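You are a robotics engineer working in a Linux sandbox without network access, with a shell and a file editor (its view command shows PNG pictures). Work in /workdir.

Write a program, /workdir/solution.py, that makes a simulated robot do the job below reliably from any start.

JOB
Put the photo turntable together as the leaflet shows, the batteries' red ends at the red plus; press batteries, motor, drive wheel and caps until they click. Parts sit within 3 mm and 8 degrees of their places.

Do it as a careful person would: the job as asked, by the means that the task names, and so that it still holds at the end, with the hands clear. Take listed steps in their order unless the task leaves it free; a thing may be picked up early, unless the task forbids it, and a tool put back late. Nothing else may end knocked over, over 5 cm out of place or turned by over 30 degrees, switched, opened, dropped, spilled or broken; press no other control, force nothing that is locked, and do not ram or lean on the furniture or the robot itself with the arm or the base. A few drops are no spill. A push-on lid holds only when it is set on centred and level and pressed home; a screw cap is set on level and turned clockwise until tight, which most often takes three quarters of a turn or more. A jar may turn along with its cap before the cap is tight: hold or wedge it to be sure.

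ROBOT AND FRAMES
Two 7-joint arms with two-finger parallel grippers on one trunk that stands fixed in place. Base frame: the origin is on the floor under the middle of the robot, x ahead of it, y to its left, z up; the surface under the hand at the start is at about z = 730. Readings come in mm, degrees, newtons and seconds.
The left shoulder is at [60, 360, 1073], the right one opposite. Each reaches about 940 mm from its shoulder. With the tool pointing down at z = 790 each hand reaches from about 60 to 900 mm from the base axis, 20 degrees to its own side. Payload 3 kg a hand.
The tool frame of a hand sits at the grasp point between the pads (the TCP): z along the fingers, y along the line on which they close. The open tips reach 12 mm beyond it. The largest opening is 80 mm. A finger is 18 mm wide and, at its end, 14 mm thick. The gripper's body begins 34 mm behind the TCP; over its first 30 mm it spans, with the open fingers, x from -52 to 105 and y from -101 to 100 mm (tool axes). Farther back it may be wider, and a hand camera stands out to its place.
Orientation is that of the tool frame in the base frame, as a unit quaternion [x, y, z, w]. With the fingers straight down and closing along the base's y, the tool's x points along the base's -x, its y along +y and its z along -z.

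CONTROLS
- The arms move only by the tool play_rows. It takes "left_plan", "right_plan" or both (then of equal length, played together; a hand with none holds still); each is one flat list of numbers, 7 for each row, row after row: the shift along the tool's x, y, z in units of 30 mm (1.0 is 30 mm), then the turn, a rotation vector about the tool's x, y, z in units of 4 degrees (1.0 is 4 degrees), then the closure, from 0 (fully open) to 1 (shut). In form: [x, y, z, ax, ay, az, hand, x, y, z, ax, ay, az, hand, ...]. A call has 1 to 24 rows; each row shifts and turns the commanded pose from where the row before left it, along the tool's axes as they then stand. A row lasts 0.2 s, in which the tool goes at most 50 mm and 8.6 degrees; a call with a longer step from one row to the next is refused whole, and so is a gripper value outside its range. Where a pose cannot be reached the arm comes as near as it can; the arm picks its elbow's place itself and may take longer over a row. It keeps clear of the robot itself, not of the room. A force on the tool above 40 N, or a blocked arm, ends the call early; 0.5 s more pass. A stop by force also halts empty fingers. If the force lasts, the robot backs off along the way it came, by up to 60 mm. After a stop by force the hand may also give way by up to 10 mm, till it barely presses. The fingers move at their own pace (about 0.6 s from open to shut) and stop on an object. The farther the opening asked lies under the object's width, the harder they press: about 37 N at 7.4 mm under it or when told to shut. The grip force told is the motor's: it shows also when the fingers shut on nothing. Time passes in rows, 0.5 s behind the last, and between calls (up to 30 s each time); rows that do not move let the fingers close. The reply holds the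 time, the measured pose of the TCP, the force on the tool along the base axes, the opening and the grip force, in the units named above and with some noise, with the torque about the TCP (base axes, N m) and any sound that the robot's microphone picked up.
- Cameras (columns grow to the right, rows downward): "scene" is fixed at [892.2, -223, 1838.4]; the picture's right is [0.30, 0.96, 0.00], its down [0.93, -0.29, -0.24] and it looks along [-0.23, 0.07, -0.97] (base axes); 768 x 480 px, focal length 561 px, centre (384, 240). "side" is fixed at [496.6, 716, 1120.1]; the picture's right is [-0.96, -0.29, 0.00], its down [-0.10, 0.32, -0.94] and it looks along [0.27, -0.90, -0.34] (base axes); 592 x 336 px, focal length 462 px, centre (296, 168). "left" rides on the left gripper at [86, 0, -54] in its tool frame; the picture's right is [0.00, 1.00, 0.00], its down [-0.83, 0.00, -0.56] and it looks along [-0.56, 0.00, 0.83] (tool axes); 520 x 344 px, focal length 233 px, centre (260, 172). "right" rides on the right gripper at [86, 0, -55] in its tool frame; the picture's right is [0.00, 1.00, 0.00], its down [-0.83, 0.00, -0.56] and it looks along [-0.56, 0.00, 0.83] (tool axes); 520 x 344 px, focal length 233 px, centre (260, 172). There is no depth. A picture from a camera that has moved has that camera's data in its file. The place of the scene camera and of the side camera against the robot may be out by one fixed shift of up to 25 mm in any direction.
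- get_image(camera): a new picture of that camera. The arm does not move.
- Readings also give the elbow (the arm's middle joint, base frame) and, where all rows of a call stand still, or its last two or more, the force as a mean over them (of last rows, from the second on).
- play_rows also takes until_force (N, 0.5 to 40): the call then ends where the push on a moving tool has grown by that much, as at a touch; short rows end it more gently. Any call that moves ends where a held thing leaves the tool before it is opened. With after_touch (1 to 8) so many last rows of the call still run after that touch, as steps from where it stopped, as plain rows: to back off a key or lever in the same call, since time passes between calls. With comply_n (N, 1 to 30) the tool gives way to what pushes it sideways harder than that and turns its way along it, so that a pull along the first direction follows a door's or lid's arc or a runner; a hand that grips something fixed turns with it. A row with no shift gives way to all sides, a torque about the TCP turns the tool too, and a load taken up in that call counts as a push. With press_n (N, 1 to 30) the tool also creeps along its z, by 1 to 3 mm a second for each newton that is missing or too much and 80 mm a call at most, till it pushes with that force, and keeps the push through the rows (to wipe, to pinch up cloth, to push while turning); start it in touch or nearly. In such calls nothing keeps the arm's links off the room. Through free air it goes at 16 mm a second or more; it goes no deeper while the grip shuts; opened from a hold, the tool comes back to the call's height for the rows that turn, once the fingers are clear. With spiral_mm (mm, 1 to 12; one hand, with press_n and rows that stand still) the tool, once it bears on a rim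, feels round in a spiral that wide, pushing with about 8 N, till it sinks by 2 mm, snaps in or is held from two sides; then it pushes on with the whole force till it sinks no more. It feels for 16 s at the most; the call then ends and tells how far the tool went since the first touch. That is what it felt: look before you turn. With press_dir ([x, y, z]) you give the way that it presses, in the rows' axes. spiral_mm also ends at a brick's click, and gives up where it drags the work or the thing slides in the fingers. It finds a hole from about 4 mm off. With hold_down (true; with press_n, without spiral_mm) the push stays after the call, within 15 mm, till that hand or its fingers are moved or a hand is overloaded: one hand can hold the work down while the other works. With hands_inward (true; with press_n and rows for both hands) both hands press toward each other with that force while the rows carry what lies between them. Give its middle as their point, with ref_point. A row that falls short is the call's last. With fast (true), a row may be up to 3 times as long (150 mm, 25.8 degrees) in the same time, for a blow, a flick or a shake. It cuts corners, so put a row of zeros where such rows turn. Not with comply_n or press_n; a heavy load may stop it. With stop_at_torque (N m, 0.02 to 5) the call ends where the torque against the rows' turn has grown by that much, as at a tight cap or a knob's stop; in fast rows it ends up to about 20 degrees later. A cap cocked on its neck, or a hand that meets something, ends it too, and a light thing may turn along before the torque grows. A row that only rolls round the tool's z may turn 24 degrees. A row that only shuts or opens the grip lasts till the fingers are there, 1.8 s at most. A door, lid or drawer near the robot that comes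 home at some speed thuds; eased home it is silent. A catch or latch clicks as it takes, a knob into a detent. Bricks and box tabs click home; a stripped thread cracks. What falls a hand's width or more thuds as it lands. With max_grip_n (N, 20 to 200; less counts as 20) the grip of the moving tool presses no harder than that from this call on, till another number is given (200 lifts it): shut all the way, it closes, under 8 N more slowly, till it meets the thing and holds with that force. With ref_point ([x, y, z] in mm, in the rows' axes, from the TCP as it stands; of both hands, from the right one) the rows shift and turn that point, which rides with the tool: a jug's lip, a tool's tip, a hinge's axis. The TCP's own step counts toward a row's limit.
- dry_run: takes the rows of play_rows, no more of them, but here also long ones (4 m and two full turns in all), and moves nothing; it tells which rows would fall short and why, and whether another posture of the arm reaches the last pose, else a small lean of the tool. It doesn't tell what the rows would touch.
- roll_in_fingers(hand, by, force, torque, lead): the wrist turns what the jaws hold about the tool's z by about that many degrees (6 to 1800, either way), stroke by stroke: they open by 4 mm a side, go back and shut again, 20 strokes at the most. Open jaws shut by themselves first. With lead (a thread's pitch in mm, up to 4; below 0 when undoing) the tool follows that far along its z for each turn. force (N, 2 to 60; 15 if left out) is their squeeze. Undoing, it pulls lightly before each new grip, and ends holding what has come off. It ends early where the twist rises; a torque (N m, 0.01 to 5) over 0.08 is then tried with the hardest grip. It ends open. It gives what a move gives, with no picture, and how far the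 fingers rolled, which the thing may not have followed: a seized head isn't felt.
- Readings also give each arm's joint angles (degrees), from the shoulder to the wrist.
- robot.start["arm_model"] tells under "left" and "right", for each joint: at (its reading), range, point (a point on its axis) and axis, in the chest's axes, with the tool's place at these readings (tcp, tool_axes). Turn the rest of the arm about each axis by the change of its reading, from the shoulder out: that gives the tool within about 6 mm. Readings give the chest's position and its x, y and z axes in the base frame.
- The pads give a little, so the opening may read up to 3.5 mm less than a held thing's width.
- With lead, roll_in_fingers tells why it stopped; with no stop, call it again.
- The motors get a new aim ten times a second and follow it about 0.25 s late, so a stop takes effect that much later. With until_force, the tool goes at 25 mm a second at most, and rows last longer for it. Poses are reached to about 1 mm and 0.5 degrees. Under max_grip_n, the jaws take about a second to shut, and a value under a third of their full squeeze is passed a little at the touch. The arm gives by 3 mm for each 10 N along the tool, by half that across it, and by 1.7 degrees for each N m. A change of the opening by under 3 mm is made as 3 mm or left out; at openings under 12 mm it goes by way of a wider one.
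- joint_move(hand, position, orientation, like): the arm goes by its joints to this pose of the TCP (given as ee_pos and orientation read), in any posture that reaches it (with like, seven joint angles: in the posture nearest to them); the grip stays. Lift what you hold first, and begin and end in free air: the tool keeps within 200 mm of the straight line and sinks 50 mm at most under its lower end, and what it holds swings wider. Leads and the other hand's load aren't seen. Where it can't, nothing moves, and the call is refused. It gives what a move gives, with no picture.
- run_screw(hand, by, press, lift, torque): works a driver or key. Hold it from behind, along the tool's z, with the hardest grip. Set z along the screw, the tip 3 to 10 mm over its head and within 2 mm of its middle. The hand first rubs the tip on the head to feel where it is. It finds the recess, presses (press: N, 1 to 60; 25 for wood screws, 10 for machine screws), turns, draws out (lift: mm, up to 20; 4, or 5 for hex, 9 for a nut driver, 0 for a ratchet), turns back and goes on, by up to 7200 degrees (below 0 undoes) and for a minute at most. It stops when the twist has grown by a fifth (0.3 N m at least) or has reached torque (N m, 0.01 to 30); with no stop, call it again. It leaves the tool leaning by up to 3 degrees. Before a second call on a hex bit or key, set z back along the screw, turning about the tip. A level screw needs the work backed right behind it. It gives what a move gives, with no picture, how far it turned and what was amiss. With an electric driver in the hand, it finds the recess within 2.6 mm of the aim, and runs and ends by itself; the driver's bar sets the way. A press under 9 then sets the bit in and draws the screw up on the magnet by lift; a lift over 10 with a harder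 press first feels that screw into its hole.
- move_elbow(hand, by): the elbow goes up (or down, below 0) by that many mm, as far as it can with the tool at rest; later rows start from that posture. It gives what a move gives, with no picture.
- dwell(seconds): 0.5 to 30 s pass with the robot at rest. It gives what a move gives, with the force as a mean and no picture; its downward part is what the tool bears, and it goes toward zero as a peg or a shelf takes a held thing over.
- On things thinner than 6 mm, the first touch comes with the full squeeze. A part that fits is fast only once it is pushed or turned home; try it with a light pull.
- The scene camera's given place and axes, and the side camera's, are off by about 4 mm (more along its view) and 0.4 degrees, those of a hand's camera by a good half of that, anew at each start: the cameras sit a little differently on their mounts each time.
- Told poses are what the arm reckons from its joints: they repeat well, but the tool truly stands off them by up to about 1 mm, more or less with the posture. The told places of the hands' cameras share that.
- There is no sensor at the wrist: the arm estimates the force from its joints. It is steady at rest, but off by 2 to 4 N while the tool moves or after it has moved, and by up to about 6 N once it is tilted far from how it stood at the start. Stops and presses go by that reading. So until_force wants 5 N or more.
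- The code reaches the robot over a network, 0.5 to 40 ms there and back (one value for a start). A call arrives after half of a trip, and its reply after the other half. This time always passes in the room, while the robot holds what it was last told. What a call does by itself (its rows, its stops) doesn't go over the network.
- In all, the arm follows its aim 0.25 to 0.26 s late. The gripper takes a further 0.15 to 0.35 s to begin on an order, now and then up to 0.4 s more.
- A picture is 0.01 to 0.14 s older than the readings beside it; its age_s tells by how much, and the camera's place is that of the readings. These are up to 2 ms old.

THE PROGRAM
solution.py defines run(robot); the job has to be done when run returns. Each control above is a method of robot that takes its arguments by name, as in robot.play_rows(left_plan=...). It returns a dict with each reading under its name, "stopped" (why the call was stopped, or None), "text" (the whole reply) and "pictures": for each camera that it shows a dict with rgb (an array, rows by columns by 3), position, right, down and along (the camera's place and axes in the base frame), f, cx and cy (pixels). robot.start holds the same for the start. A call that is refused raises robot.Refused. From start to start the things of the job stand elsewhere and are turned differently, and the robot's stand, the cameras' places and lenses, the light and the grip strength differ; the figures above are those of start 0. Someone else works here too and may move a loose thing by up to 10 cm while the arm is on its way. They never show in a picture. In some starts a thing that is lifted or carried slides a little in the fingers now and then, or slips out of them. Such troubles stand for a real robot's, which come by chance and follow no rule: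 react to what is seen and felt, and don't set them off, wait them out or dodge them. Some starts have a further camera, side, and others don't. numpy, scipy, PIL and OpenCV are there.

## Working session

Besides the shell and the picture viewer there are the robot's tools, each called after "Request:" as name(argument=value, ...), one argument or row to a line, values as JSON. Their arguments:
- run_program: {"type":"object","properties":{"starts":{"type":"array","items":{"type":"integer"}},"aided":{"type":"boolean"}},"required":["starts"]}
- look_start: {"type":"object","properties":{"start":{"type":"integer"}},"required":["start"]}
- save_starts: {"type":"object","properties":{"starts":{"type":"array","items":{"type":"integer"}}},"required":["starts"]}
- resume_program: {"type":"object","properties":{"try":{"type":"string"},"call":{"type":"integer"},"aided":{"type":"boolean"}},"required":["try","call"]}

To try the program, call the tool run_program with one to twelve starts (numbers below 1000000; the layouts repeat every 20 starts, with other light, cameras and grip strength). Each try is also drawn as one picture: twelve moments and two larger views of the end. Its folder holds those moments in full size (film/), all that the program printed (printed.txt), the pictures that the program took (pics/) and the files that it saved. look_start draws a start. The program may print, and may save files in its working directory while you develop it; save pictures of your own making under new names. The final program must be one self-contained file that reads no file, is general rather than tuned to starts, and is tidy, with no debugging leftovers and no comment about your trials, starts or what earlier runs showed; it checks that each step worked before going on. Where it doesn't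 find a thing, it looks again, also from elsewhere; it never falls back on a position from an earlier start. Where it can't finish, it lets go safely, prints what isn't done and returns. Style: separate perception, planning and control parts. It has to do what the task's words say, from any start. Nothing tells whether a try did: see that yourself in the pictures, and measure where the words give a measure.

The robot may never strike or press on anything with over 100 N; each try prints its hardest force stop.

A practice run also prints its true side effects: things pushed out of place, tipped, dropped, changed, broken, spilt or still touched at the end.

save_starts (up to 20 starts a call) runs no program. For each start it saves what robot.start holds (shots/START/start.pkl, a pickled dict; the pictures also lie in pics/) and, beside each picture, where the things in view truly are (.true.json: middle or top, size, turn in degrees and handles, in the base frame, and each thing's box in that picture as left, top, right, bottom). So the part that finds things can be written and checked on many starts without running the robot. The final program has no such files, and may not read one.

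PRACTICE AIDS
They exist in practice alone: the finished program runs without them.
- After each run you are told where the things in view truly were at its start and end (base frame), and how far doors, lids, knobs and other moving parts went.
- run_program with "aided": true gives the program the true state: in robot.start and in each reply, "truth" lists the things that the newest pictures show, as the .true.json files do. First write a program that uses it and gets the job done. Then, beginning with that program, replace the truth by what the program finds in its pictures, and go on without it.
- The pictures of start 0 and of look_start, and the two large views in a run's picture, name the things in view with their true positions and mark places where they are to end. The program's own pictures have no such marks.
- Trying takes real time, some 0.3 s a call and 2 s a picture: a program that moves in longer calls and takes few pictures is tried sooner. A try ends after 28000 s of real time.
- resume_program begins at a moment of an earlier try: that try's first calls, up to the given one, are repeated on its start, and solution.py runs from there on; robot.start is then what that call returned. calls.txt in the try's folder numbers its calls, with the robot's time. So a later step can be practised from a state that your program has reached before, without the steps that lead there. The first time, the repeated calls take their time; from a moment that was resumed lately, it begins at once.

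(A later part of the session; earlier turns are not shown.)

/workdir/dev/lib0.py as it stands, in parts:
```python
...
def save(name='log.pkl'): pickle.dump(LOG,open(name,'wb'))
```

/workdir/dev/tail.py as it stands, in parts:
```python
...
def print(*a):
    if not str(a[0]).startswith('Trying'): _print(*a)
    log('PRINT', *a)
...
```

Request:
run_program(
  starts=[500,501,502,503,504,505,506,507,508,509,510,511],
)

```text
start 500: the program ran to its end; ended at 695 s after 528 calls; force stops 0; side effects: none; picture: runs/035_start500/film.png
truly, at the start (base frame, mm): turntable base middle [791.0, -207.0, 759.0], turned -91.0 degrees; roller middle [669.0, -355.0, 747.0], turned -90.0 degrees; roller middle [669.0, -407.0, 747.0], turned -90.0 degrees; roller middle [669.0, -459.0, 747.0], turned -90.0 degrees; roller middle [669.0, -511.0, 747.0], turned -90.0 degrees; roller middle [669.0, -563.0, 747.0], turned -90.0 degrees; roller middle [669.0, -615.0, 747.0], turned -90.0 degrees; circuit board middle [691.0, 55.0, 742.0], turned -91.0 degrees; brass bush middle [740.0, -360.0, 746.0], turned -90.0 degrees; thrust bearing middle [740.0, -425.0, 744.0], turned -90.0 degrees; carrier wheel middle [805.0, -553.0, 745.0], turned -90.0 degrees; platter ring middle [826.0, 163.0, 749.0], turned -91.0 degrees; battery middle [692.0, 210.0, 742.0], turned -91.0 degrees; battery middle [691.0, 130.0, 742.0], turned -91.0 degrees; motor middle [805.0, -360.0, 748.0], turned -90.0 degrees; drive wheel middle [817.0, -431.0, 739.0], turned 5.0 degrees
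truly, at the end (base frame, mm): turntable base middle [736.0, -209.0, 759.0], turned -94.0 degrees; roller middle [761.0, -139.0, 759.0], turned -94.0 degrees; roller middle [752.0, -281.0, 759.0], turned -94.0 degrees; roller middle [820.0, -178.0, 759.0], turned -153.0 degrees; roller middle [816.0, -249.0, 759.0], turned 146.0 degrees; roller middle [693.0, -242.0, 759.0], turned -154.0 degrees; roller middle [696.0, -171.0, 759.0], turned 147.0 degrees; circuit board middle [759.0, -172.0, 752.0], turned -94.0 degrees; brass bush middle [756.0, -210.0, 753.0], turned -55.0 degrees; thrust bearing middle [756.0, -211.0, 767.0], turned -4.0 degrees; carrier wheel middle [757.0, -210.0, 772.0], turned -93.0 degrees; platter ring middle [757.0, -210.0, 785.0], turned -94.0 degrees; battery middle [724.0, -208.0, 753.0], turned -94.0 degrees; battery middle [788.0, -212.0, 753.0], turned -94.0 degrees; motor middle [754.0, -246.0, 755.0], turned 146.0 degrees; drive wheel middle [754.0, -246.0, 765.0], turned 47.0 degrees
Trying again, as the roller has slid in the fingers
Trying again, as the carrier wheel has slid in the fingers
The turntable is put together.

start 501: the program ran to its end; ended at 660 s after 490 calls; force stops 0; side effects: none; picture: runs/035_start501/film.png
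truly, at the start (base frame, mm): turntable base middle [795.0, -205.0, 759.0], turned -90.0 degrees; roller middle [667.0, -357.0, 747.0], turned -93.0 degrees; roller middle [665.0, -409.0, 747.0], turned -93.0 degrees; roller middle [662.0, -461.0, 747.0], turned -93.0 degrees; roller middle [659.0, -512.0, 747.0], turned -93.0 degrees; roller middle [656.0, -564.0, 747.0], turned -93.0 degrees; roller middle [653.0, -616.0, 747.0], turned -93.0 degrees; circuit board middle [686.0, 44.0, 742.0], turned -92.0 degrees; brass bush middle [739.0, -366.0, 746.0], turned -93.0 degrees; thrust bearing middle [735.0, -431.0, 744.0], turned -93.0 degrees; carrier wheel middle [811.0, -581.0, 745.0], turned 22.0 degrees; platter ring middle [824.0, 149.0, 749.0], turned -92.0 degrees; battery middle [691.0, 199.0, 742.0], turned -92.0 degrees; battery middle [688.0, 119.0, 742.0], turned -92.0 degrees; motor middle [803.0, -369.0, 748.0], turned -93.0 degrees; drive wheel middle [835.0, -428.0, 739.0], turned -57.0 degrees
truly, at the end (base frame, mm): turntable base middle [732.0, -205.0, 759.0], turned -91.0 degrees; roller middle [752.0, -276.0, 759.0], turned -91.0 degrees; roller middle [813.0, -241.0, 759.0], turned 149.0 degrees; roller middle [814.0, -171.0, 759.0], turned -151.0 degrees; roller middle [753.0, -134.0, 759.0], turned -91.0 degrees; roller middle [690.0, -241.0, 759.0], turned -151.0 degrees; roller middle [691.0, -169.0, 759.0], turned 149.0 degrees; circuit board middle [753.0, -167.0, 752.0], turned -91.0 degrees; brass bush middle [752.0, -205.0, 753.0], turned -52.0 degrees; thrust bearing middle [753.0, -205.0, 767.0], turned -4.0 degrees; carrier wheel middle [753.0, -206.0, 772.0], turned 30.0 degrees; platter ring middle [753.0, -205.0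, 785.0], turned -109.0 degrees; battery middle [721.0, -205.0, 753.0], turned -91.0 degrees; battery middle [785.0, -206.0, 753.0], turned -91.0 degrees; motor middle [752.0, -241.0, 755.0], turned -94.0 degrees; drive wheel middle [752.0, -241.0, 765.0], turned 31.0 degrees
The turntable is put together.

start 502: the program ran to its end; ended at 657 s after 489 calls; force stops 0; side effects: none; picture: runs/035_start502/film.png
truly, at the start (base frame, mm): turntable base middle [785.0, -200.0, 759.0], turned -90.0 degrees; roller middle [669.0, -355.0, 747.0], turned -90.0 degrees; roller middle [669.0, -407.0, 747.0], turned -90.0 degrees; roller middle [669.0, -459.0, 747.0], turned -90.0 degrees; roller middle [669.0, -511.0, 747.0], turned -90.0 degrees; roller middle [669.0, -563.0, 747.0], turned -90.0 degrees; roller middle [669.0, -615.0, 747.0], turned -90.0 degrees; circuit board middle [675.0, 44.0, 742.0], turned -92.0 degrees; brass bush middle [740.0, -360.0, 746.0], turned -90.0 degrees; thrust bearing middle [740.0, -425.0, 744.0], turned -90.0 degrees; carrier wheel middle [828.0, -557.0, 745.0], turned -74.0 degrees; platter ring middle [833.0, 157.0, 749.0], turned 81.0 degrees; battery middle [679.0, 199.0, 742.0], turned -92.0 degrees; battery middle [677.0, 119.0, 742.0], turned -92.0 degrees; motor middle [805.0, -360.0, 748.0], turned -90.0 degrees; drive wheel middle [843.0, -420.0, 739.0], turned 119.0 degrees
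truly, at the end (base frame, mm): turntable base middle [730.0, -199.0, 759.0], turned -90.0 degrees; roller middle [751.0, -129.0, 759.0], turned -90.0 degrees; roller middle [813.0, -164.0, 759.0], turned -150.0 degrees; roller middle [812.0, -235.0, 759.0], turned 150.0 degrees; roller middle [689.0, -236.0, 759.0], turned -150.0 degrees; roller middle [751.0, -270.0, 759.0], turned -90.0 degrees; circuit board middle [751.0, -162.0, 752.0], turned -90.0 degrees; brass bush middle [751.0, -200.0, 753.0], turned -47.0 degrees; thrust bearing middle [751.0, -199.0, 767.0], turned 0.0 degrees; carrier wheel middle [751.0, -200.0, 772.0], turned -90.0 degrees; platter ring middle [751.0, -199.0, 785.0], turned 66.0 degrees; battery middle [719.0, -199.0, 753.0], turned -90.0 degrees; battery middle [783.0, -199.0, 753.0], turned -90.0 degrees; motor middle [751.0, -235.0, 755.0], turned -90.0 degrees; drive wheel middle [751.0, -235.0, 765.0], turned -158.0 degrees; centre cap middle [751.0, -199.0, 789.0], turned -100.0 degrees
The turntable is put together.

start 503: the program ran to its end; ended at 648 s after 496 calls; force stops 0; side effects: none; picture: runs/035_start503/film.png
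truly, at the start (base frame, mm): turntable base middle [785.0, -200.0, 759.0], turned -90.0 degrees; roller middle [672.0, -351.0, 747.0], turned -91.0 degrees; roller middle [672.0, -403.0, 747.0], turned -91.0 degrees; roller middle [671.0, -455.0, 747.0], turned -91.0 degrees; roller middle [670.0, -507.0, 747.0], turned -91.0 degrees; roller middle [669.0, -559.0, 747.0], turned -91.0 degrees; roller middle [668.0, -611.0, 747.0], turned -91.0 degrees; circuit board middle [675.0, 57.0, 742.0], turned -92.0 degrees; brass bush middle [744.0, -357.0, 746.0], turned -91.0 degrees; thrust bearing middle [743.0, -422.0, 744.0], turned -91.0 degrees; carrier wheel middle [838.0, -588.0, 745.0], turned -133.0 degrees; platter ring middle [811.0, 162.0, 749.0], turned -92.0 degrees; battery middle [679.0, 212.0, 742.0], turned -92.0 degrees; battery middle [676.0, 132.0, 742.0], turned -92.0 degrees; motor middle [809.0, -358.0, 748.0], turned -91.0 degrees; drive wheel middle [808.0, -423.0, 739.0], turned -91.0 degrees
truly, at the end (base frame, mm): turntable base middle [734.0, -203.0, 759.0], turned -92.0 degrees; roller middle [753.0, -275.0, 759.0], turned -92.0 degrees; roller middle [692.0, -237.0, 759.0], turned -151.0 degrees; circuit board middle [756.0, -165.0, 752.0], turned -91.0 degrees; brass bush middle [755.0, -203.0, 753.0], turned -47.0 degrees; thrust bearing middle [755.0, -203.0, 767.0], turned -3.0 degrees; carrier wheel middle [755.0, -203.0, 772.0], turned -91.0 degrees; platter ring middle [755.0, -203.0, 785.0], turned -94.0 degrees; battery middle [723.0, -202.0, 753.0], turned -92.0 degrees; battery middle [787.0, -204.0, 753.0], turned -91.0 degrees; motor middle [754.0, -239.0, 755.0], turned -93.0 degrees; drive wheel middle [754.0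, -239.0, 765.0], turned -3.0 degrees; centre cap middle [755.0, -203.0, 789.0], turned -94.0 degrees; speed knob middle [643.0, -180.0, 749.0], turned -94.0 degrees; power cap middle [642.0, -222.0, 749.0], turned -93.0 degrees; roller tray middle [767.0, -482.0, 741.0], turned -91.0 degrees
The turntable is put together.

start 504: the program ran to its end; ended at 696 s after 509 calls; force stops 0; side effects: none; picture: runs/035_start504/film.png
truly, at the start (base frame, mm): turntable base middle [785.0, -200.0, 759.0], turned -90.0 degrees; roller middle [663.0, -351.0, 747.0], turned -95.0 degrees; roller middle [658.0, -403.0, 747.0], turned -95.0 degrees; roller middle [654.0, -454.0, 747.0], turned -95.0 degrees; roller middle [650.0, -506.0, 747.0], turned -95.0 degrees; roller middle [646.0, -558.0, 747.0], turned -95.0 degrees; roller middle [642.0, -610.0, 747.0], turned -95.0 degrees; circuit board middle [671.0, 50.0, 742.0], turned -94.0 degrees; brass bush middle [734.0, -362.0, 746.0], turned -95.0 degrees; thrust bearing middle [728.0, -426.0, 744.0], turned -95.0 degrees; carrier wheel middle [802.0, -579.0, 745.0], turned 118.0 degrees; platter ring middle [849.0, 159.0, 749.0], turned 34.0 degrees; battery middle [680.0, 205.0, 742.0], turned -94.0 degrees; battery middle [675.0, 125.0, 742.0], turned -94.0 degrees; motor middle [798.0, -367.0, 748.0], turned -95.0 degrees; drive wheel middle [793.0, -432.0, 739.0], turned -95.0 degrees
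truly, at the end (base frame, mm): turntable base middle [731.0, -201.0, 759.0], turned -91.0 degrees; roller middle [754.0, -131.0, 759.0], turned -91.0 degrees; roller middle [750.0, -272.0, 759.0], turned -92.0 degrees; roller middle [814.0, -167.0, 759.0], turned -152.0 degrees; roller middle [690.0, -164.0, 759.0], turned 149.0 degrees; roller middle [690.0, -235.0, 759.0], turned -152.0 degrees; circuit board middle [753.0, -163.0, 752.0], turned -91.0 degrees; brass bush middle [752.0, -202.0, 753.0], turned -51.0 degrees; carrier wheel middle [752.0, -202.0, 772.0], turned 149.0 degrees; platter ring middle [752.0, -201.0, 785.0], turned 123.0 degrees; battery middle [720.0, -200.0, 753.0], turned -91.0 degrees; battery middle [784.0, -202.0, 753.0], turned -91.0 degrees; motor middle [751.0, -237.0, 755.0], turned -36.0 degrees; drive wheel middle [751.0, -237.0, 765.0], turned -6.0 degrees; centre cap middle [752.0, -201.0, 789.0], turned -95.0 degrees; speed knob middle [641.0, -179.0, 749.0], turned -96.0 degrees
Trying again, as the carrier wheel slipped out of the fingers
The turntable is put together.

start 505: the program ran to its end; ended at 762 s after 544 calls; force stops 0; side effects: none; picture: runs/035_start505/film.png
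truly, at the start (base frame, mm): turntable base middle [785.0, -200.0, 759.0], turned -90.0 degrees; roller middle [669.0, -355.0, 747.0], turned -90.0 degrees; roller middle [669.0, -407.0, 747.0], turned -90.0 degrees; roller middle [669.0, -459.0, 747.0], turned -90.0 degrees; roller middle [669.0, -511.0, 747.0], turned -90.0 degrees; roller middle [669.0, -563.0, 747.0], turned -90.0 degrees; roller middle [669.0, -615.0, 747.0], turned -90.0 degrees; circuit board middle [670.0, 40.0, 742.0], turned -90.0 degrees; brass bush middle [740.0, -360.0, 746.0], turned -90.0 degrees; thrust bearing middle [740.0, -425.0, 744.0], turned -90.0 degrees; carrier wheel middle [805.0, -553.0, 745.0], turned -90.0 degrees; platter ring middle [847.0, 126.0, 749.0], turned 172.0 degrees; battery middle [668.0, 195.0, 742.0], turned -90.0 degrees; battery middle [668.0, 115.0, 742.0], turned -90.0 degrees; motor middle [805.0, -360.0, 748.0], turned -90.0 degrees; drive wheel middle [840.0, -419.0, 739.0], turned 83.0 degrees
truly, at the end (base frame, mm): turntable base middle [729.0, -198.0, 759.0], turned -90.0 degrees; roller middle [749.0, -127.0, 759.0], turned -90.0 degrees; roller middle [750.0, -270.0, 759.0], turned -90.0 degrees; roller middle [812.0, -233.0, 759.0], turned 151.0 degrees; roller middle [811.0, -162.0, 759.0], turned -150.0 degrees; roller middle [688.0, -235.0, 759.0], turned -150.0 degrees; roller middle [687.0, -163.0, 759.0], turned 151.0 degrees; circuit board middle [749.0, -160.0, 752.0], turned -89.0 degrees; brass bush middle [750.0, -199.0, 753.0], turned -135.0 degrees; thrust bearing middle [750.0, -198.0, 767.0], turned 0.0 degrees; carrier wheel middle [750.0, -198.0, 772.0], turned -90.0 degrees; platter ring middle [750.0, -199.0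, 785.0], turned -98.0 degrees; battery middle [718.0, -199.0, 753.0], turned -90.0 degrees; battery middle [782.0, -198.0, 753.0], turned -90.0 degrees; motor middle [750.0, -234.0, 755.0], turned -41.0 degrees; drive wheel middle [750.0, -234.0, 765.0], turned 174.0 degrees
Trying again, as the battery is not where it was
Trying again, as the motor slipped out of the fingers
Trying again, as the carrier wheel has slid in the fingers
The turntable is put together.

start 506: the program ran to its end; ended at 681 s after 506 calls; force stops 0; side effects: none; picture: runs/035_start506/film.png
truly, at the start (base frame, mm): turntable base middle [785.0, -200.0, 759.0], turned -90.0 degrees; roller middle [669.0, -355.0, 747.0], turned -90.0 degrees; roller middle [669.0, -407.0, 747.0], turned -90.0 degrees; roller middle [669.0, -459.0, 747.0], turned -90.0 degrees; roller middle [669.0, -511.0, 747.0], turned -90.0 degrees; roller middle [669.0, -563.0, 747.0], turned -90.0 degrees; roller middle [669.0, -615.0, 747.0], turned -90.0 degrees; circuit board middle [688.0, 48.0, 742.0], turned -93.0 degrees; brass bush middle [740.0, -360.0, 746.0], turned -90.0 degrees; thrust bearing middle [740.0, -425.0, 744.0], turned -90.0 degrees; carrier wheel middle [805.0, -553.0, 745.0], turned -90.0 degrees; platter ring middle [826.0, 152.0, 749.0], turned -93.0 degrees; battery middle [694.0, 203.0, 742.0], turned -93.0 degrees; battery middle [690.0, 123.0, 742.0], turned -93.0 degrees; motor middle [805.0, -360.0, 748.0], turned -90.0 degrees; drive wheel middle [805.0, -425.0, 739.0], turned -90.0 degrees
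truly, at the end (base frame, mm): turntable base middle [732.0, -201.0, 759.0], turned -92.0 degrees; roller middle [815.0, -168.0, 759.0], turned -151.0 degrees; roller middle [751.0, -273.0, 759.0], turned -92.0 degrees; roller middle [813.0, -239.0, 759.0], turned 148.0 degrees; roller middle [756.0, -131.0, 759.0], turned -92.0 degrees; roller middle [690.0, -236.0, 759.0], turned -152.0 degrees; roller middle [693.0, -165.0, 759.0], turned 149.0 degrees; circuit board middle [754.0, -164.0, 752.0], turned -92.0 degrees; brass bush middle [753.0, -202.0, 753.0], turned -46.0 degrees; thrust bearing middle [753.0, -202.0, 767.0], turned -1.0 degrees; carrier wheel middle [753.0, -202.0, 772.0], turned -92.0 degrees; platter ring middle [753.0, -202.0, 785.0], turned -94.0 degrees; battery middle [721.0, -201.0, 753.0], turned -92.0 degrees; battery middle [785.0, -203.0, 753.0], turned -92.0 degrees; motor middle [752.0, -238.0, 755.0], turned -83.0 degrees; drive wheel middle [752.0, -238.0, 765.0], turned -1.0 degrees
Trying again, as the motor is not where it was
The turntable is put together.

start 507: the program ran to its end; ended at 685 s after 499 calls; force stops 0; side effects: none; picture: runs/035_start507/film.png
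truly, at the start (base frame, mm): turntable base middle [785.0, -200.0, 759.0], turned -90.0 degrees; roller middle [669.0, -355.0, 747.0], turned -90.0 degrees; roller middle [669.0, -407.0, 747.0], turned -90.0 degrees; roller middle [669.0, -459.0, 747.0], turned -90.0 degrees; roller middle [669.0, -511.0, 747.0], turned -90.0 degrees; roller middle [669.0, -563.0, 747.0], turned -90.0 degrees; roller middle [669.0, -615.0, 747.0], turned -90.0 degrees; circuit board middle [695.0, 35.0, 742.0], turned -87.0 degrees; brass bush middle [740.0, -360.0, 746.0], turned -90.0 degrees; thrust bearing middle [740.0, -425.0, 744.0], turned -90.0 degrees; carrier wheel middle [829.0, -577.0, 745.0], turned -179.0 degrees; platter ring middle [822.0, 152.0, 749.0], turned -87.0 degrees; battery middle [685.0, 190.0, 742.0], turned -87.0 degrees; battery middle [689.0, 110.0, 742.0], turned -87.0 degrees; motor middle [805.0, -360.0, 748.0], turned -90.0 degrees; drive wheel middle [839.0, -423.0, 739.0], turned -166.0 degrees
truly, at the end (base frame, mm): turntable base middle [729.0, -196.0, 759.0], turned -89.0 degrees; roller middle [810.0, -159.0, 759.0], turned -148.0 degrees; roller middle [748.0, -125.0, 759.0], turned -88.0 degrees; roller middle [752.0, -267.0, 759.0], turned -89.0 degrees; roller middle [812.0, -230.0, 759.0], turned 151.0 degrees; roller middle [689.0, -233.0, 759.0], turned -149.0 degrees; roller middle [687.0, -162.0, 759.0], turned 152.0 degrees; circuit board middle [749.0, -158.0, 752.0], turned -89.0 degrees; brass bush middle [750.0, -196.0, 753.0], turned -43.0 degrees; thrust bearing middle [750.0, -196.0, 767.0], turned 1.0 degrees; carrier wheel middle [750.0, -196.0, 772.0], turned 152.0 degrees; platter ring middle [750.0, -195.0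, 785.0], turned -115.0 degrees; battery middle [718.0, -197.0, 753.0], turned -89.0 degrees; battery middle [782.0, -195.0, 753.0], turned -89.0 degrees; motor middle [751.0, -232.0, 755.0], turned -89.0 degrees; drive wheel middle [751.0, -232.0, 765.0], turned -70.0 degrees
Trying again, as the carrier wheel is not where it was
The turntable is put together.

start 508: the program ran to its end; ended at 654 s after 485 calls; force stops 0; side effects: none; picture: runs/035_start508/film.png
truly, at the start (base frame, mm): turntable base middle [778.0, -256.0, 759.0], turned -92.0 degrees; roller middle [630.0, -419.0, 747.0], turned -86.0 degrees; roller middle [634.0, -471.0, 747.0], turned -86.0 degrees; roller middle [637.0, -523.0, 747.0], turned -86.0 degrees; roller middle [640.0, -575.0, 747.0], turned -86.0 degrees; roller middle [644.0, -627.0, 747.0], turned -86.0 degrees; roller middle [647.0, -679.0, 747.0], turned -86.0 degrees; circuit board middle [686.0, -12.0, 742.0], turned -87.0 degrees; brass bush middle [702.0, -420.0, 746.0], turned -86.0 degrees; thrust bearing middle [706.0, -485.0, 744.0], turned -86.0 degrees; carrier wheel middle [757.0, -618.0, 745.0], turned -177.0 degrees; platter ring middle [813.0, 105.0, 749.0], turned -87.0 degrees; battery middle [676.0, 143.0, 742.0], turned -87.0 degrees; battery middle [681.0, 63.0, 742.0], turned -87.0 degrees; motor middle [767.0, -416.0, 748.0], turned -86.0 degrees; drive wheel middle [810.0, -483.0, 739.0], turned 134.0 degrees
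truly, at the end (base frame, mm): turntable base middle [743.0, -251.0, 759.0], turned -89.0 degrees; roller middle [763.0, -179.0, 759.0], turned -90.0 degrees; roller middle [824.0, -214.0, 759.0], turned -149.0 degrees; roller middle [701.0, -216.0, 759.0], turned 151.0 degrees; roller middle [703.0, -287.0, 759.0], turned -149.0 degrees; roller middle [765.0, -322.0, 759.0], turned -89.0 degrees; roller middle [826.0, -286.0, 759.0], turned 151.0 degrees; circuit board middle [763.0, -212.0, 752.0], turned -90.0 degrees; brass bush middle [764.0, -250.0, 753.0], turned -40.0 degrees; thrust bearing middle [764.0, -250.0, 767.0], turned 5.0 degrees; carrier wheel middle [764.0, -250.0, 772.0], turned 151.0 degrees; platter ring middle [764.0, -250.0, 785.0], turned -87.0 degrees; battery middle [796.0, -250.0, 753.0], turned -89.0 degrees; battery middle [732.0, -251.0, 753.0], turned -89.0 degrees; motor middle [764.0, -286.0, 755.0], turned 53.0 degrees; drive wheel middle [764.0, -286.0, 765.0], turned -136.0 degrees
Trying again, as the motor is not where it was
The turntable is put together.

start 509: the program ran to its end; ended at 642 s after 493 calls; force stops 0; side effects: none; picture: runs/035_start509/film.png
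truly, at the start (base frame, mm): turntable base middle [785.0, -200.0, 759.0], turned -90.0 degrees; roller middle [669.0, -355.0, 747.0], turned -90.0 degrees; roller middle [669.0, -407.0, 747.0], turned -90.0 degrees; roller middle [669.0, -459.0, 747.0], turned -90.0 degrees; roller middle [669.0, -511.0, 747.0], turned -90.0 degrees; roller middle [669.0, -563.0, 747.0], turned -90.0 degrees; roller middle [669.0, -615.0, 747.0], turned -90.0 degrees; circuit board middle [684.0, 36.0, 742.0], turned -86.0 degrees; brass bush middle [740.0, -360.0, 746.0], turned -90.0 degrees; thrust bearing middle [740.0, -425.0, 744.0], turned -90.0 degrees; carrier wheel middle [805.0, -553.0, 745.0], turned -90.0 degrees; platter ring middle [833.0, 159.0, 749.0], turned 110.0 degrees; battery middle [670.0, 191.0, 742.0], turned -86.0 degrees; battery middle [676.0, 111.0, 742.0], turned -86.0 degrees; motor middle [805.0, -360.0, 748.0], turned -90.0 degrees; drive wheel middle [848.0, -426.0, 739.0], turned 127.0 degrees
truly, at the end (base frame, mm): turntable base middle [729.0, -203.0, 759.0], turned -93.0 degrees; roller middle [753.0, -134.0, 759.0], turned -93.0 degrees; roller middle [746.0, -275.0, 759.0], turned -93.0 degrees; roller middle [808.0, -242.0, 759.0], turned 147.0 degrees; roller middle [813.0, -171.0, 759.0], turned -152.0 degrees; roller middle [686.0, -236.0, 759.0], turned -153.0 degrees; roller middle [689.0, -165.0, 759.0], turned 148.0 degrees; circuit board middle [751.0, -165.0, 752.0], turned -93.0 degrees; brass bush middle [749.0, -203.0, 753.0], turned -47.0 degrees; thrust bearing middle [749.0, -203.0, 767.0], turned -2.0 degrees; carrier wheel middle [750.0, -204.0, 772.0], turned -93.0 degrees; platter ring middle [749.0, -204.0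, 785.0], turned 108.0 degrees; battery middle [717.0, -202.0, 753.0], turned -93.0 degrees; battery middle [782.0, -205.0, 753.0], turned -93.0 degrees; motor middle [748.0, -240.0, 755.0], turned -93.0 degrees; drive wheel middle [748.0, -240.0, 765.0], turned -148.0 degrees
The turntable is put together.

start 510: the program ran to its end; ended at 679 s after 505 calls; force stops 0; side effects: none; picture: runs/035_start510/film.png
truly, at the start (base frame, mm): turntable base middle [789.0, -195.0, 759.0], turned -92.0 degrees; roller middle [646.0, -363.0, 747.0], turned -88.0 degrees; roller middle [647.0, -415.0, 747.0], turned -88.0 degrees; roller middle [649.0, -467.0, 747.0], turned -88.0 degrees; roller middle [651.0, -519.0, 747.0], turned -88.0 degrees; roller middle [653.0, -571.0, 747.0], turned -88.0 degrees; roller middle [655.0, -623.0, 747.0], turned -88.0 degrees; circuit board middle [681.0, 54.0, 742.0], turned -91.0 degrees; brass bush middle [717.0, -366.0, 746.0], turned -88.0 degrees; thrust bearing middle [720.0, -431.0, 744.0], turned -88.0 degrees; carrier wheel middle [799.0, -550.0, 745.0], turned 5.0 degrees; platter ring middle [815.0, 162.0, 749.0], turned -91.0 degrees; battery middle [681.0, 209.0, 742.0], turned -91.0 degrees; battery middle [680.0, 129.0, 742.0], turned -91.0 degrees; motor middle [782.0, -363.0, 748.0], turned -88.0 degrees; drive wheel middle [822.0, -427.0, 739.0], turned 178.0 degrees
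truly, at the end (base frame, mm): turntable base middle [730.0, -191.0, 759.0], turned -92.0 degrees; roller middle [753.0, -121.0, 759.0], turned -92.0 degrees; roller middle [812.0, -229.0, 759.0], turned 149.0 degrees; roller middle [813.0, -158.0, 759.0], turned -152.0 degrees; roller middle [688.0, -226.0, 759.0], turned -152.0 degrees; roller middle [690.0, -154.0, 759.0], turned 149.0 degrees; roller middle [749.0, -263.0, 759.0], turned -91.0 degrees; circuit board middle [752.0, -154.0, 752.0], turned -91.0 degrees; brass bush middle [751.0, -191.0, 753.0], turned -44.0 degrees; thrust bearing middle [751.0, -192.0, 767.0], turned 0.0 degrees; carrier wheel middle [751.0, -191.0, 772.0], turned 29.0 degrees; platter ring middle [751.0, -192.0, 785.0], turned -89.0 degrees; battery middle [783.0, -192.0, 753.0], turned -92.0 degrees; battery middle [719.0, -191.0, 753.0], turned -91.0 degrees; motor middle [750.0, -228.0, 755.0], turned -84.0 degrees; drive wheel middle [750.0, -228.0, 765.0], turned -94.0 degrees
Trying again, as the motor is not where it was
The turntable is put together.

start 511: the program ran to its end; ended at 646 s after 490 calls; force stops 0; side effects: none; picture: runs/035_start511/film.png
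truly, at the start (base frame, mm): turntable base middle [781.0, -201.0, 759.0], turned -92.0 degrees; roller middle [667.0, -349.0, 747.0], turned -90.0 degrees; roller middle [667.0, -401.0, 747.0], turned -90.0 degrees; roller middle [666.0, -453.0, 747.0], turned -90.0 degrees; roller middle [666.0, -505.0, 747.0], turned -90.0 degrees; roller middle [666.0, -557.0, 747.0], turned -90.0 degrees; roller middle [665.0, -609.0, 747.0], turned -90.0 degrees; circuit board middle [696.0, 36.0, 742.0], turned -89.0 degrees; brass bush middle [738.0, -354.0, 746.0], turned -90.0 degrees; thrust bearing middle [738.0, -419.0, 744.0], turned -90.0 degrees; carrier wheel middle [810.0, -587.0, 745.0], turned 44.0 degrees; platter ring middle [849.0, 155.0, 749.0], turned 13.0 degrees; battery middle [692.0, 191.0, 742.0], turned -89.0 degrees; battery middle [693.0, 111.0, 742.0], turned -89.0 degrees; motor middle [803.0, -355.0, 748.0], turned -90.0 degrees; drive wheel middle [835.0, -441.0, 739.0], turned 91.0 degrees
truly, at the end (base frame, mm): turntable base middle [732.0, -199.0, 759.0], turned -93.0 degrees; roller middle [748.0, -271.0, 759.0], turned -93.0 degrees; roller middle [756.0, -129.0, 759.0], turned -93.0 degrees; roller middle [816.0, -168.0, 759.0], turned -153.0 degrees; roller middle [689.0, -233.0, 759.0], turned -153.0 degrees; roller middle [693.0, -161.0, 759.0], turned 147.0 degrees; circuit board middle [755.0, -162.0, 752.0], turned -93.0 degrees; brass bush middle [753.0, -200.0, 753.0], turned -48.0 degrees; thrust bearing middle [752.0, -200.0, 767.0], turned -4.0 degrees; carrier wheel middle [753.0, -200.0, 772.0], turned 27.0 degrees; platter ring middle [753.0, -200.0, 785.0], turned 100.0 degrees; battery middle [721.0, -198.0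, 753.0], turned -93.0 degrees; battery middle [785.0, -202.0, 753.0], turned -93.0 degrees; motor middle [751.0, -236.0, 755.0], turned -94.0 degrees; drive wheel middle [751.0, -236.0, 765.0], turned 179.0 degrees; centre cap middle [753.0, -200.0, 788.0], turned -77.0 degrees
The turntable is put together.
```

```bash
cd /workdir && ls runs/035_start500 runs/035_start500/film && python3 -c "
from PIL import Image
import glob
for f in sorted(glob.glob('runs/035_start500/film/*')): print(f, Image.open(f).size)
print(Image.open('runs/035_start500/film.png').size)"; ls runs/035_start500/pics | tail -6
```

```text
runs/035_start500:
calls.txt
film
film.png
pics
printed.txt
solution.py

runs/035_start500/film:
00_0s.png
01_27s.png
02_65s.png
03_91s.png
04_117s.png
05_172s.png
06_218s.png
07_299s.png
08_372s.png
09_461s.png
10_638s.png
11_695s.png
runs/035_start500/film/00_0s.png (640, 400)
runs/035_start500/film/01_27s.png (640, 400)
runs/035_start500/film/02_65s.png (640, 400)
runs/035_start500/film/03_91s.png (640, 400)
runs/035_start500/film/04_117s.png (640, 400)
runs/035_start500/film/05_172s.png (640, 400)
runs/035_start500/film/06_218s.png (640, 400)
runs/035_start500/film/07_299s.png (640, 400)
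runs/035_start500/film/08_372s.png (640, 400)
runs/035_start500/film/09_461s.png (640, 400)
runs/035_start500/film/10_638s.png (640, 400)
runs/035_start500/film/11_695s.png (640, 400)
(1280, 1000)
553_right.json
553_right.png
561_right.json
561_right.png
576_right.json
576_right.png
```

View /workdir/runs/035_start505/film.png

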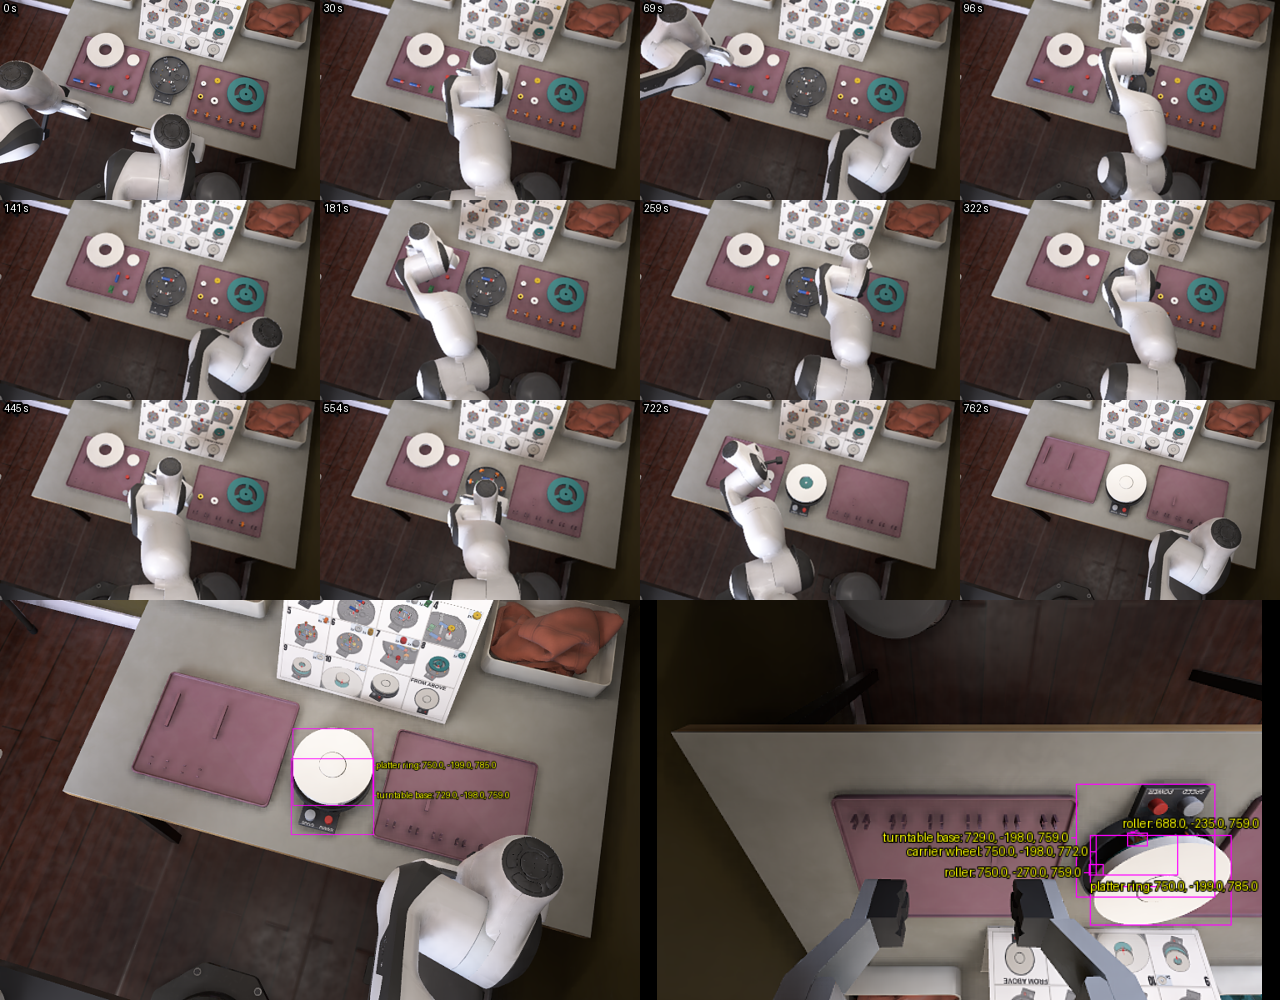

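```bash
cd /workdir && python3 - <<'E'
from PIL import Image, ImageDraw
import glob
M=Image.new('RGB',(4*400,3*300))
for i,s in enumerate(range(500,512)):
    f=sorted(glob.glob(f'runs/035_start{s}/film/*'))[-1]
    im=Image.open(f).crop((120,40,560,370)).resize((400,300),Image.LANCZOS)
    ImageDraw.Draw(im).text((4,4),str(s),fill='yellow')
    M.paste(im,(i%4*400,i//4*300))
M.save('pics/m.png')
E
tail -3 runs/035_start500/calls.txt | cut -c1-300; for s in $(seq 500 511); do echo $s $(grep -ci "snap\|click" runs/035_start$s/calls.txt) $(grep -ci "thud" runs/035_start$s/calls.txt); done
```

```text
526 691.7 s play_rows
527 691.7 s get_image
528 695.0 s play_rows
500 0 0
501 0 0
502 0 0
503 0 0
504 0 0
505 0 0
506 0 0
507 0 0
508 0 0
509 0 0
510 0 0
511 0 0
```

View /workdir/pics/m.png

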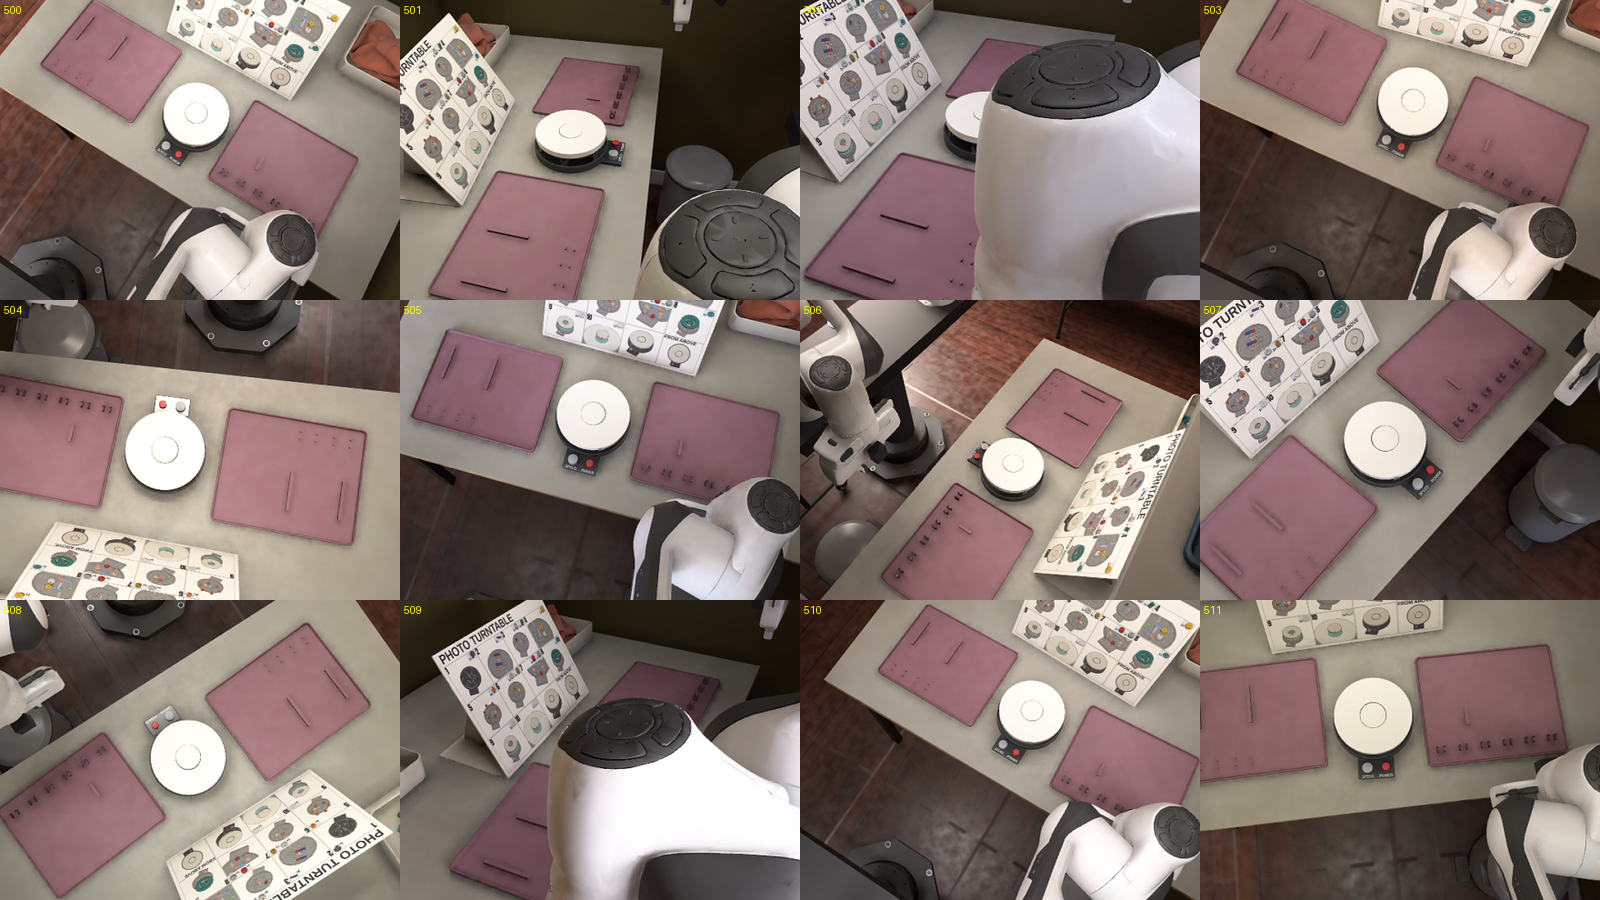

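```bash
cd /workdir && python3 - <<'E'
from PIL import Image, ImageDraw
import glob
M=Image.new('RGB',(1280,800))
for i,s in enumerate((502,509)):
    im=Image.open(f'runs/035_start{s}/film.png').crop((640,600,1280,1000))
    M.paste(im,(0,i*400))
    f=sorted(glob.glob(f'runs/035_start{s}/pics/*.png'))[-1]
    M.paste(Image.open(f).resize((604,400)),(660,i*400))
M.save('pics/m.png')
E
```

```text
(no output)
```

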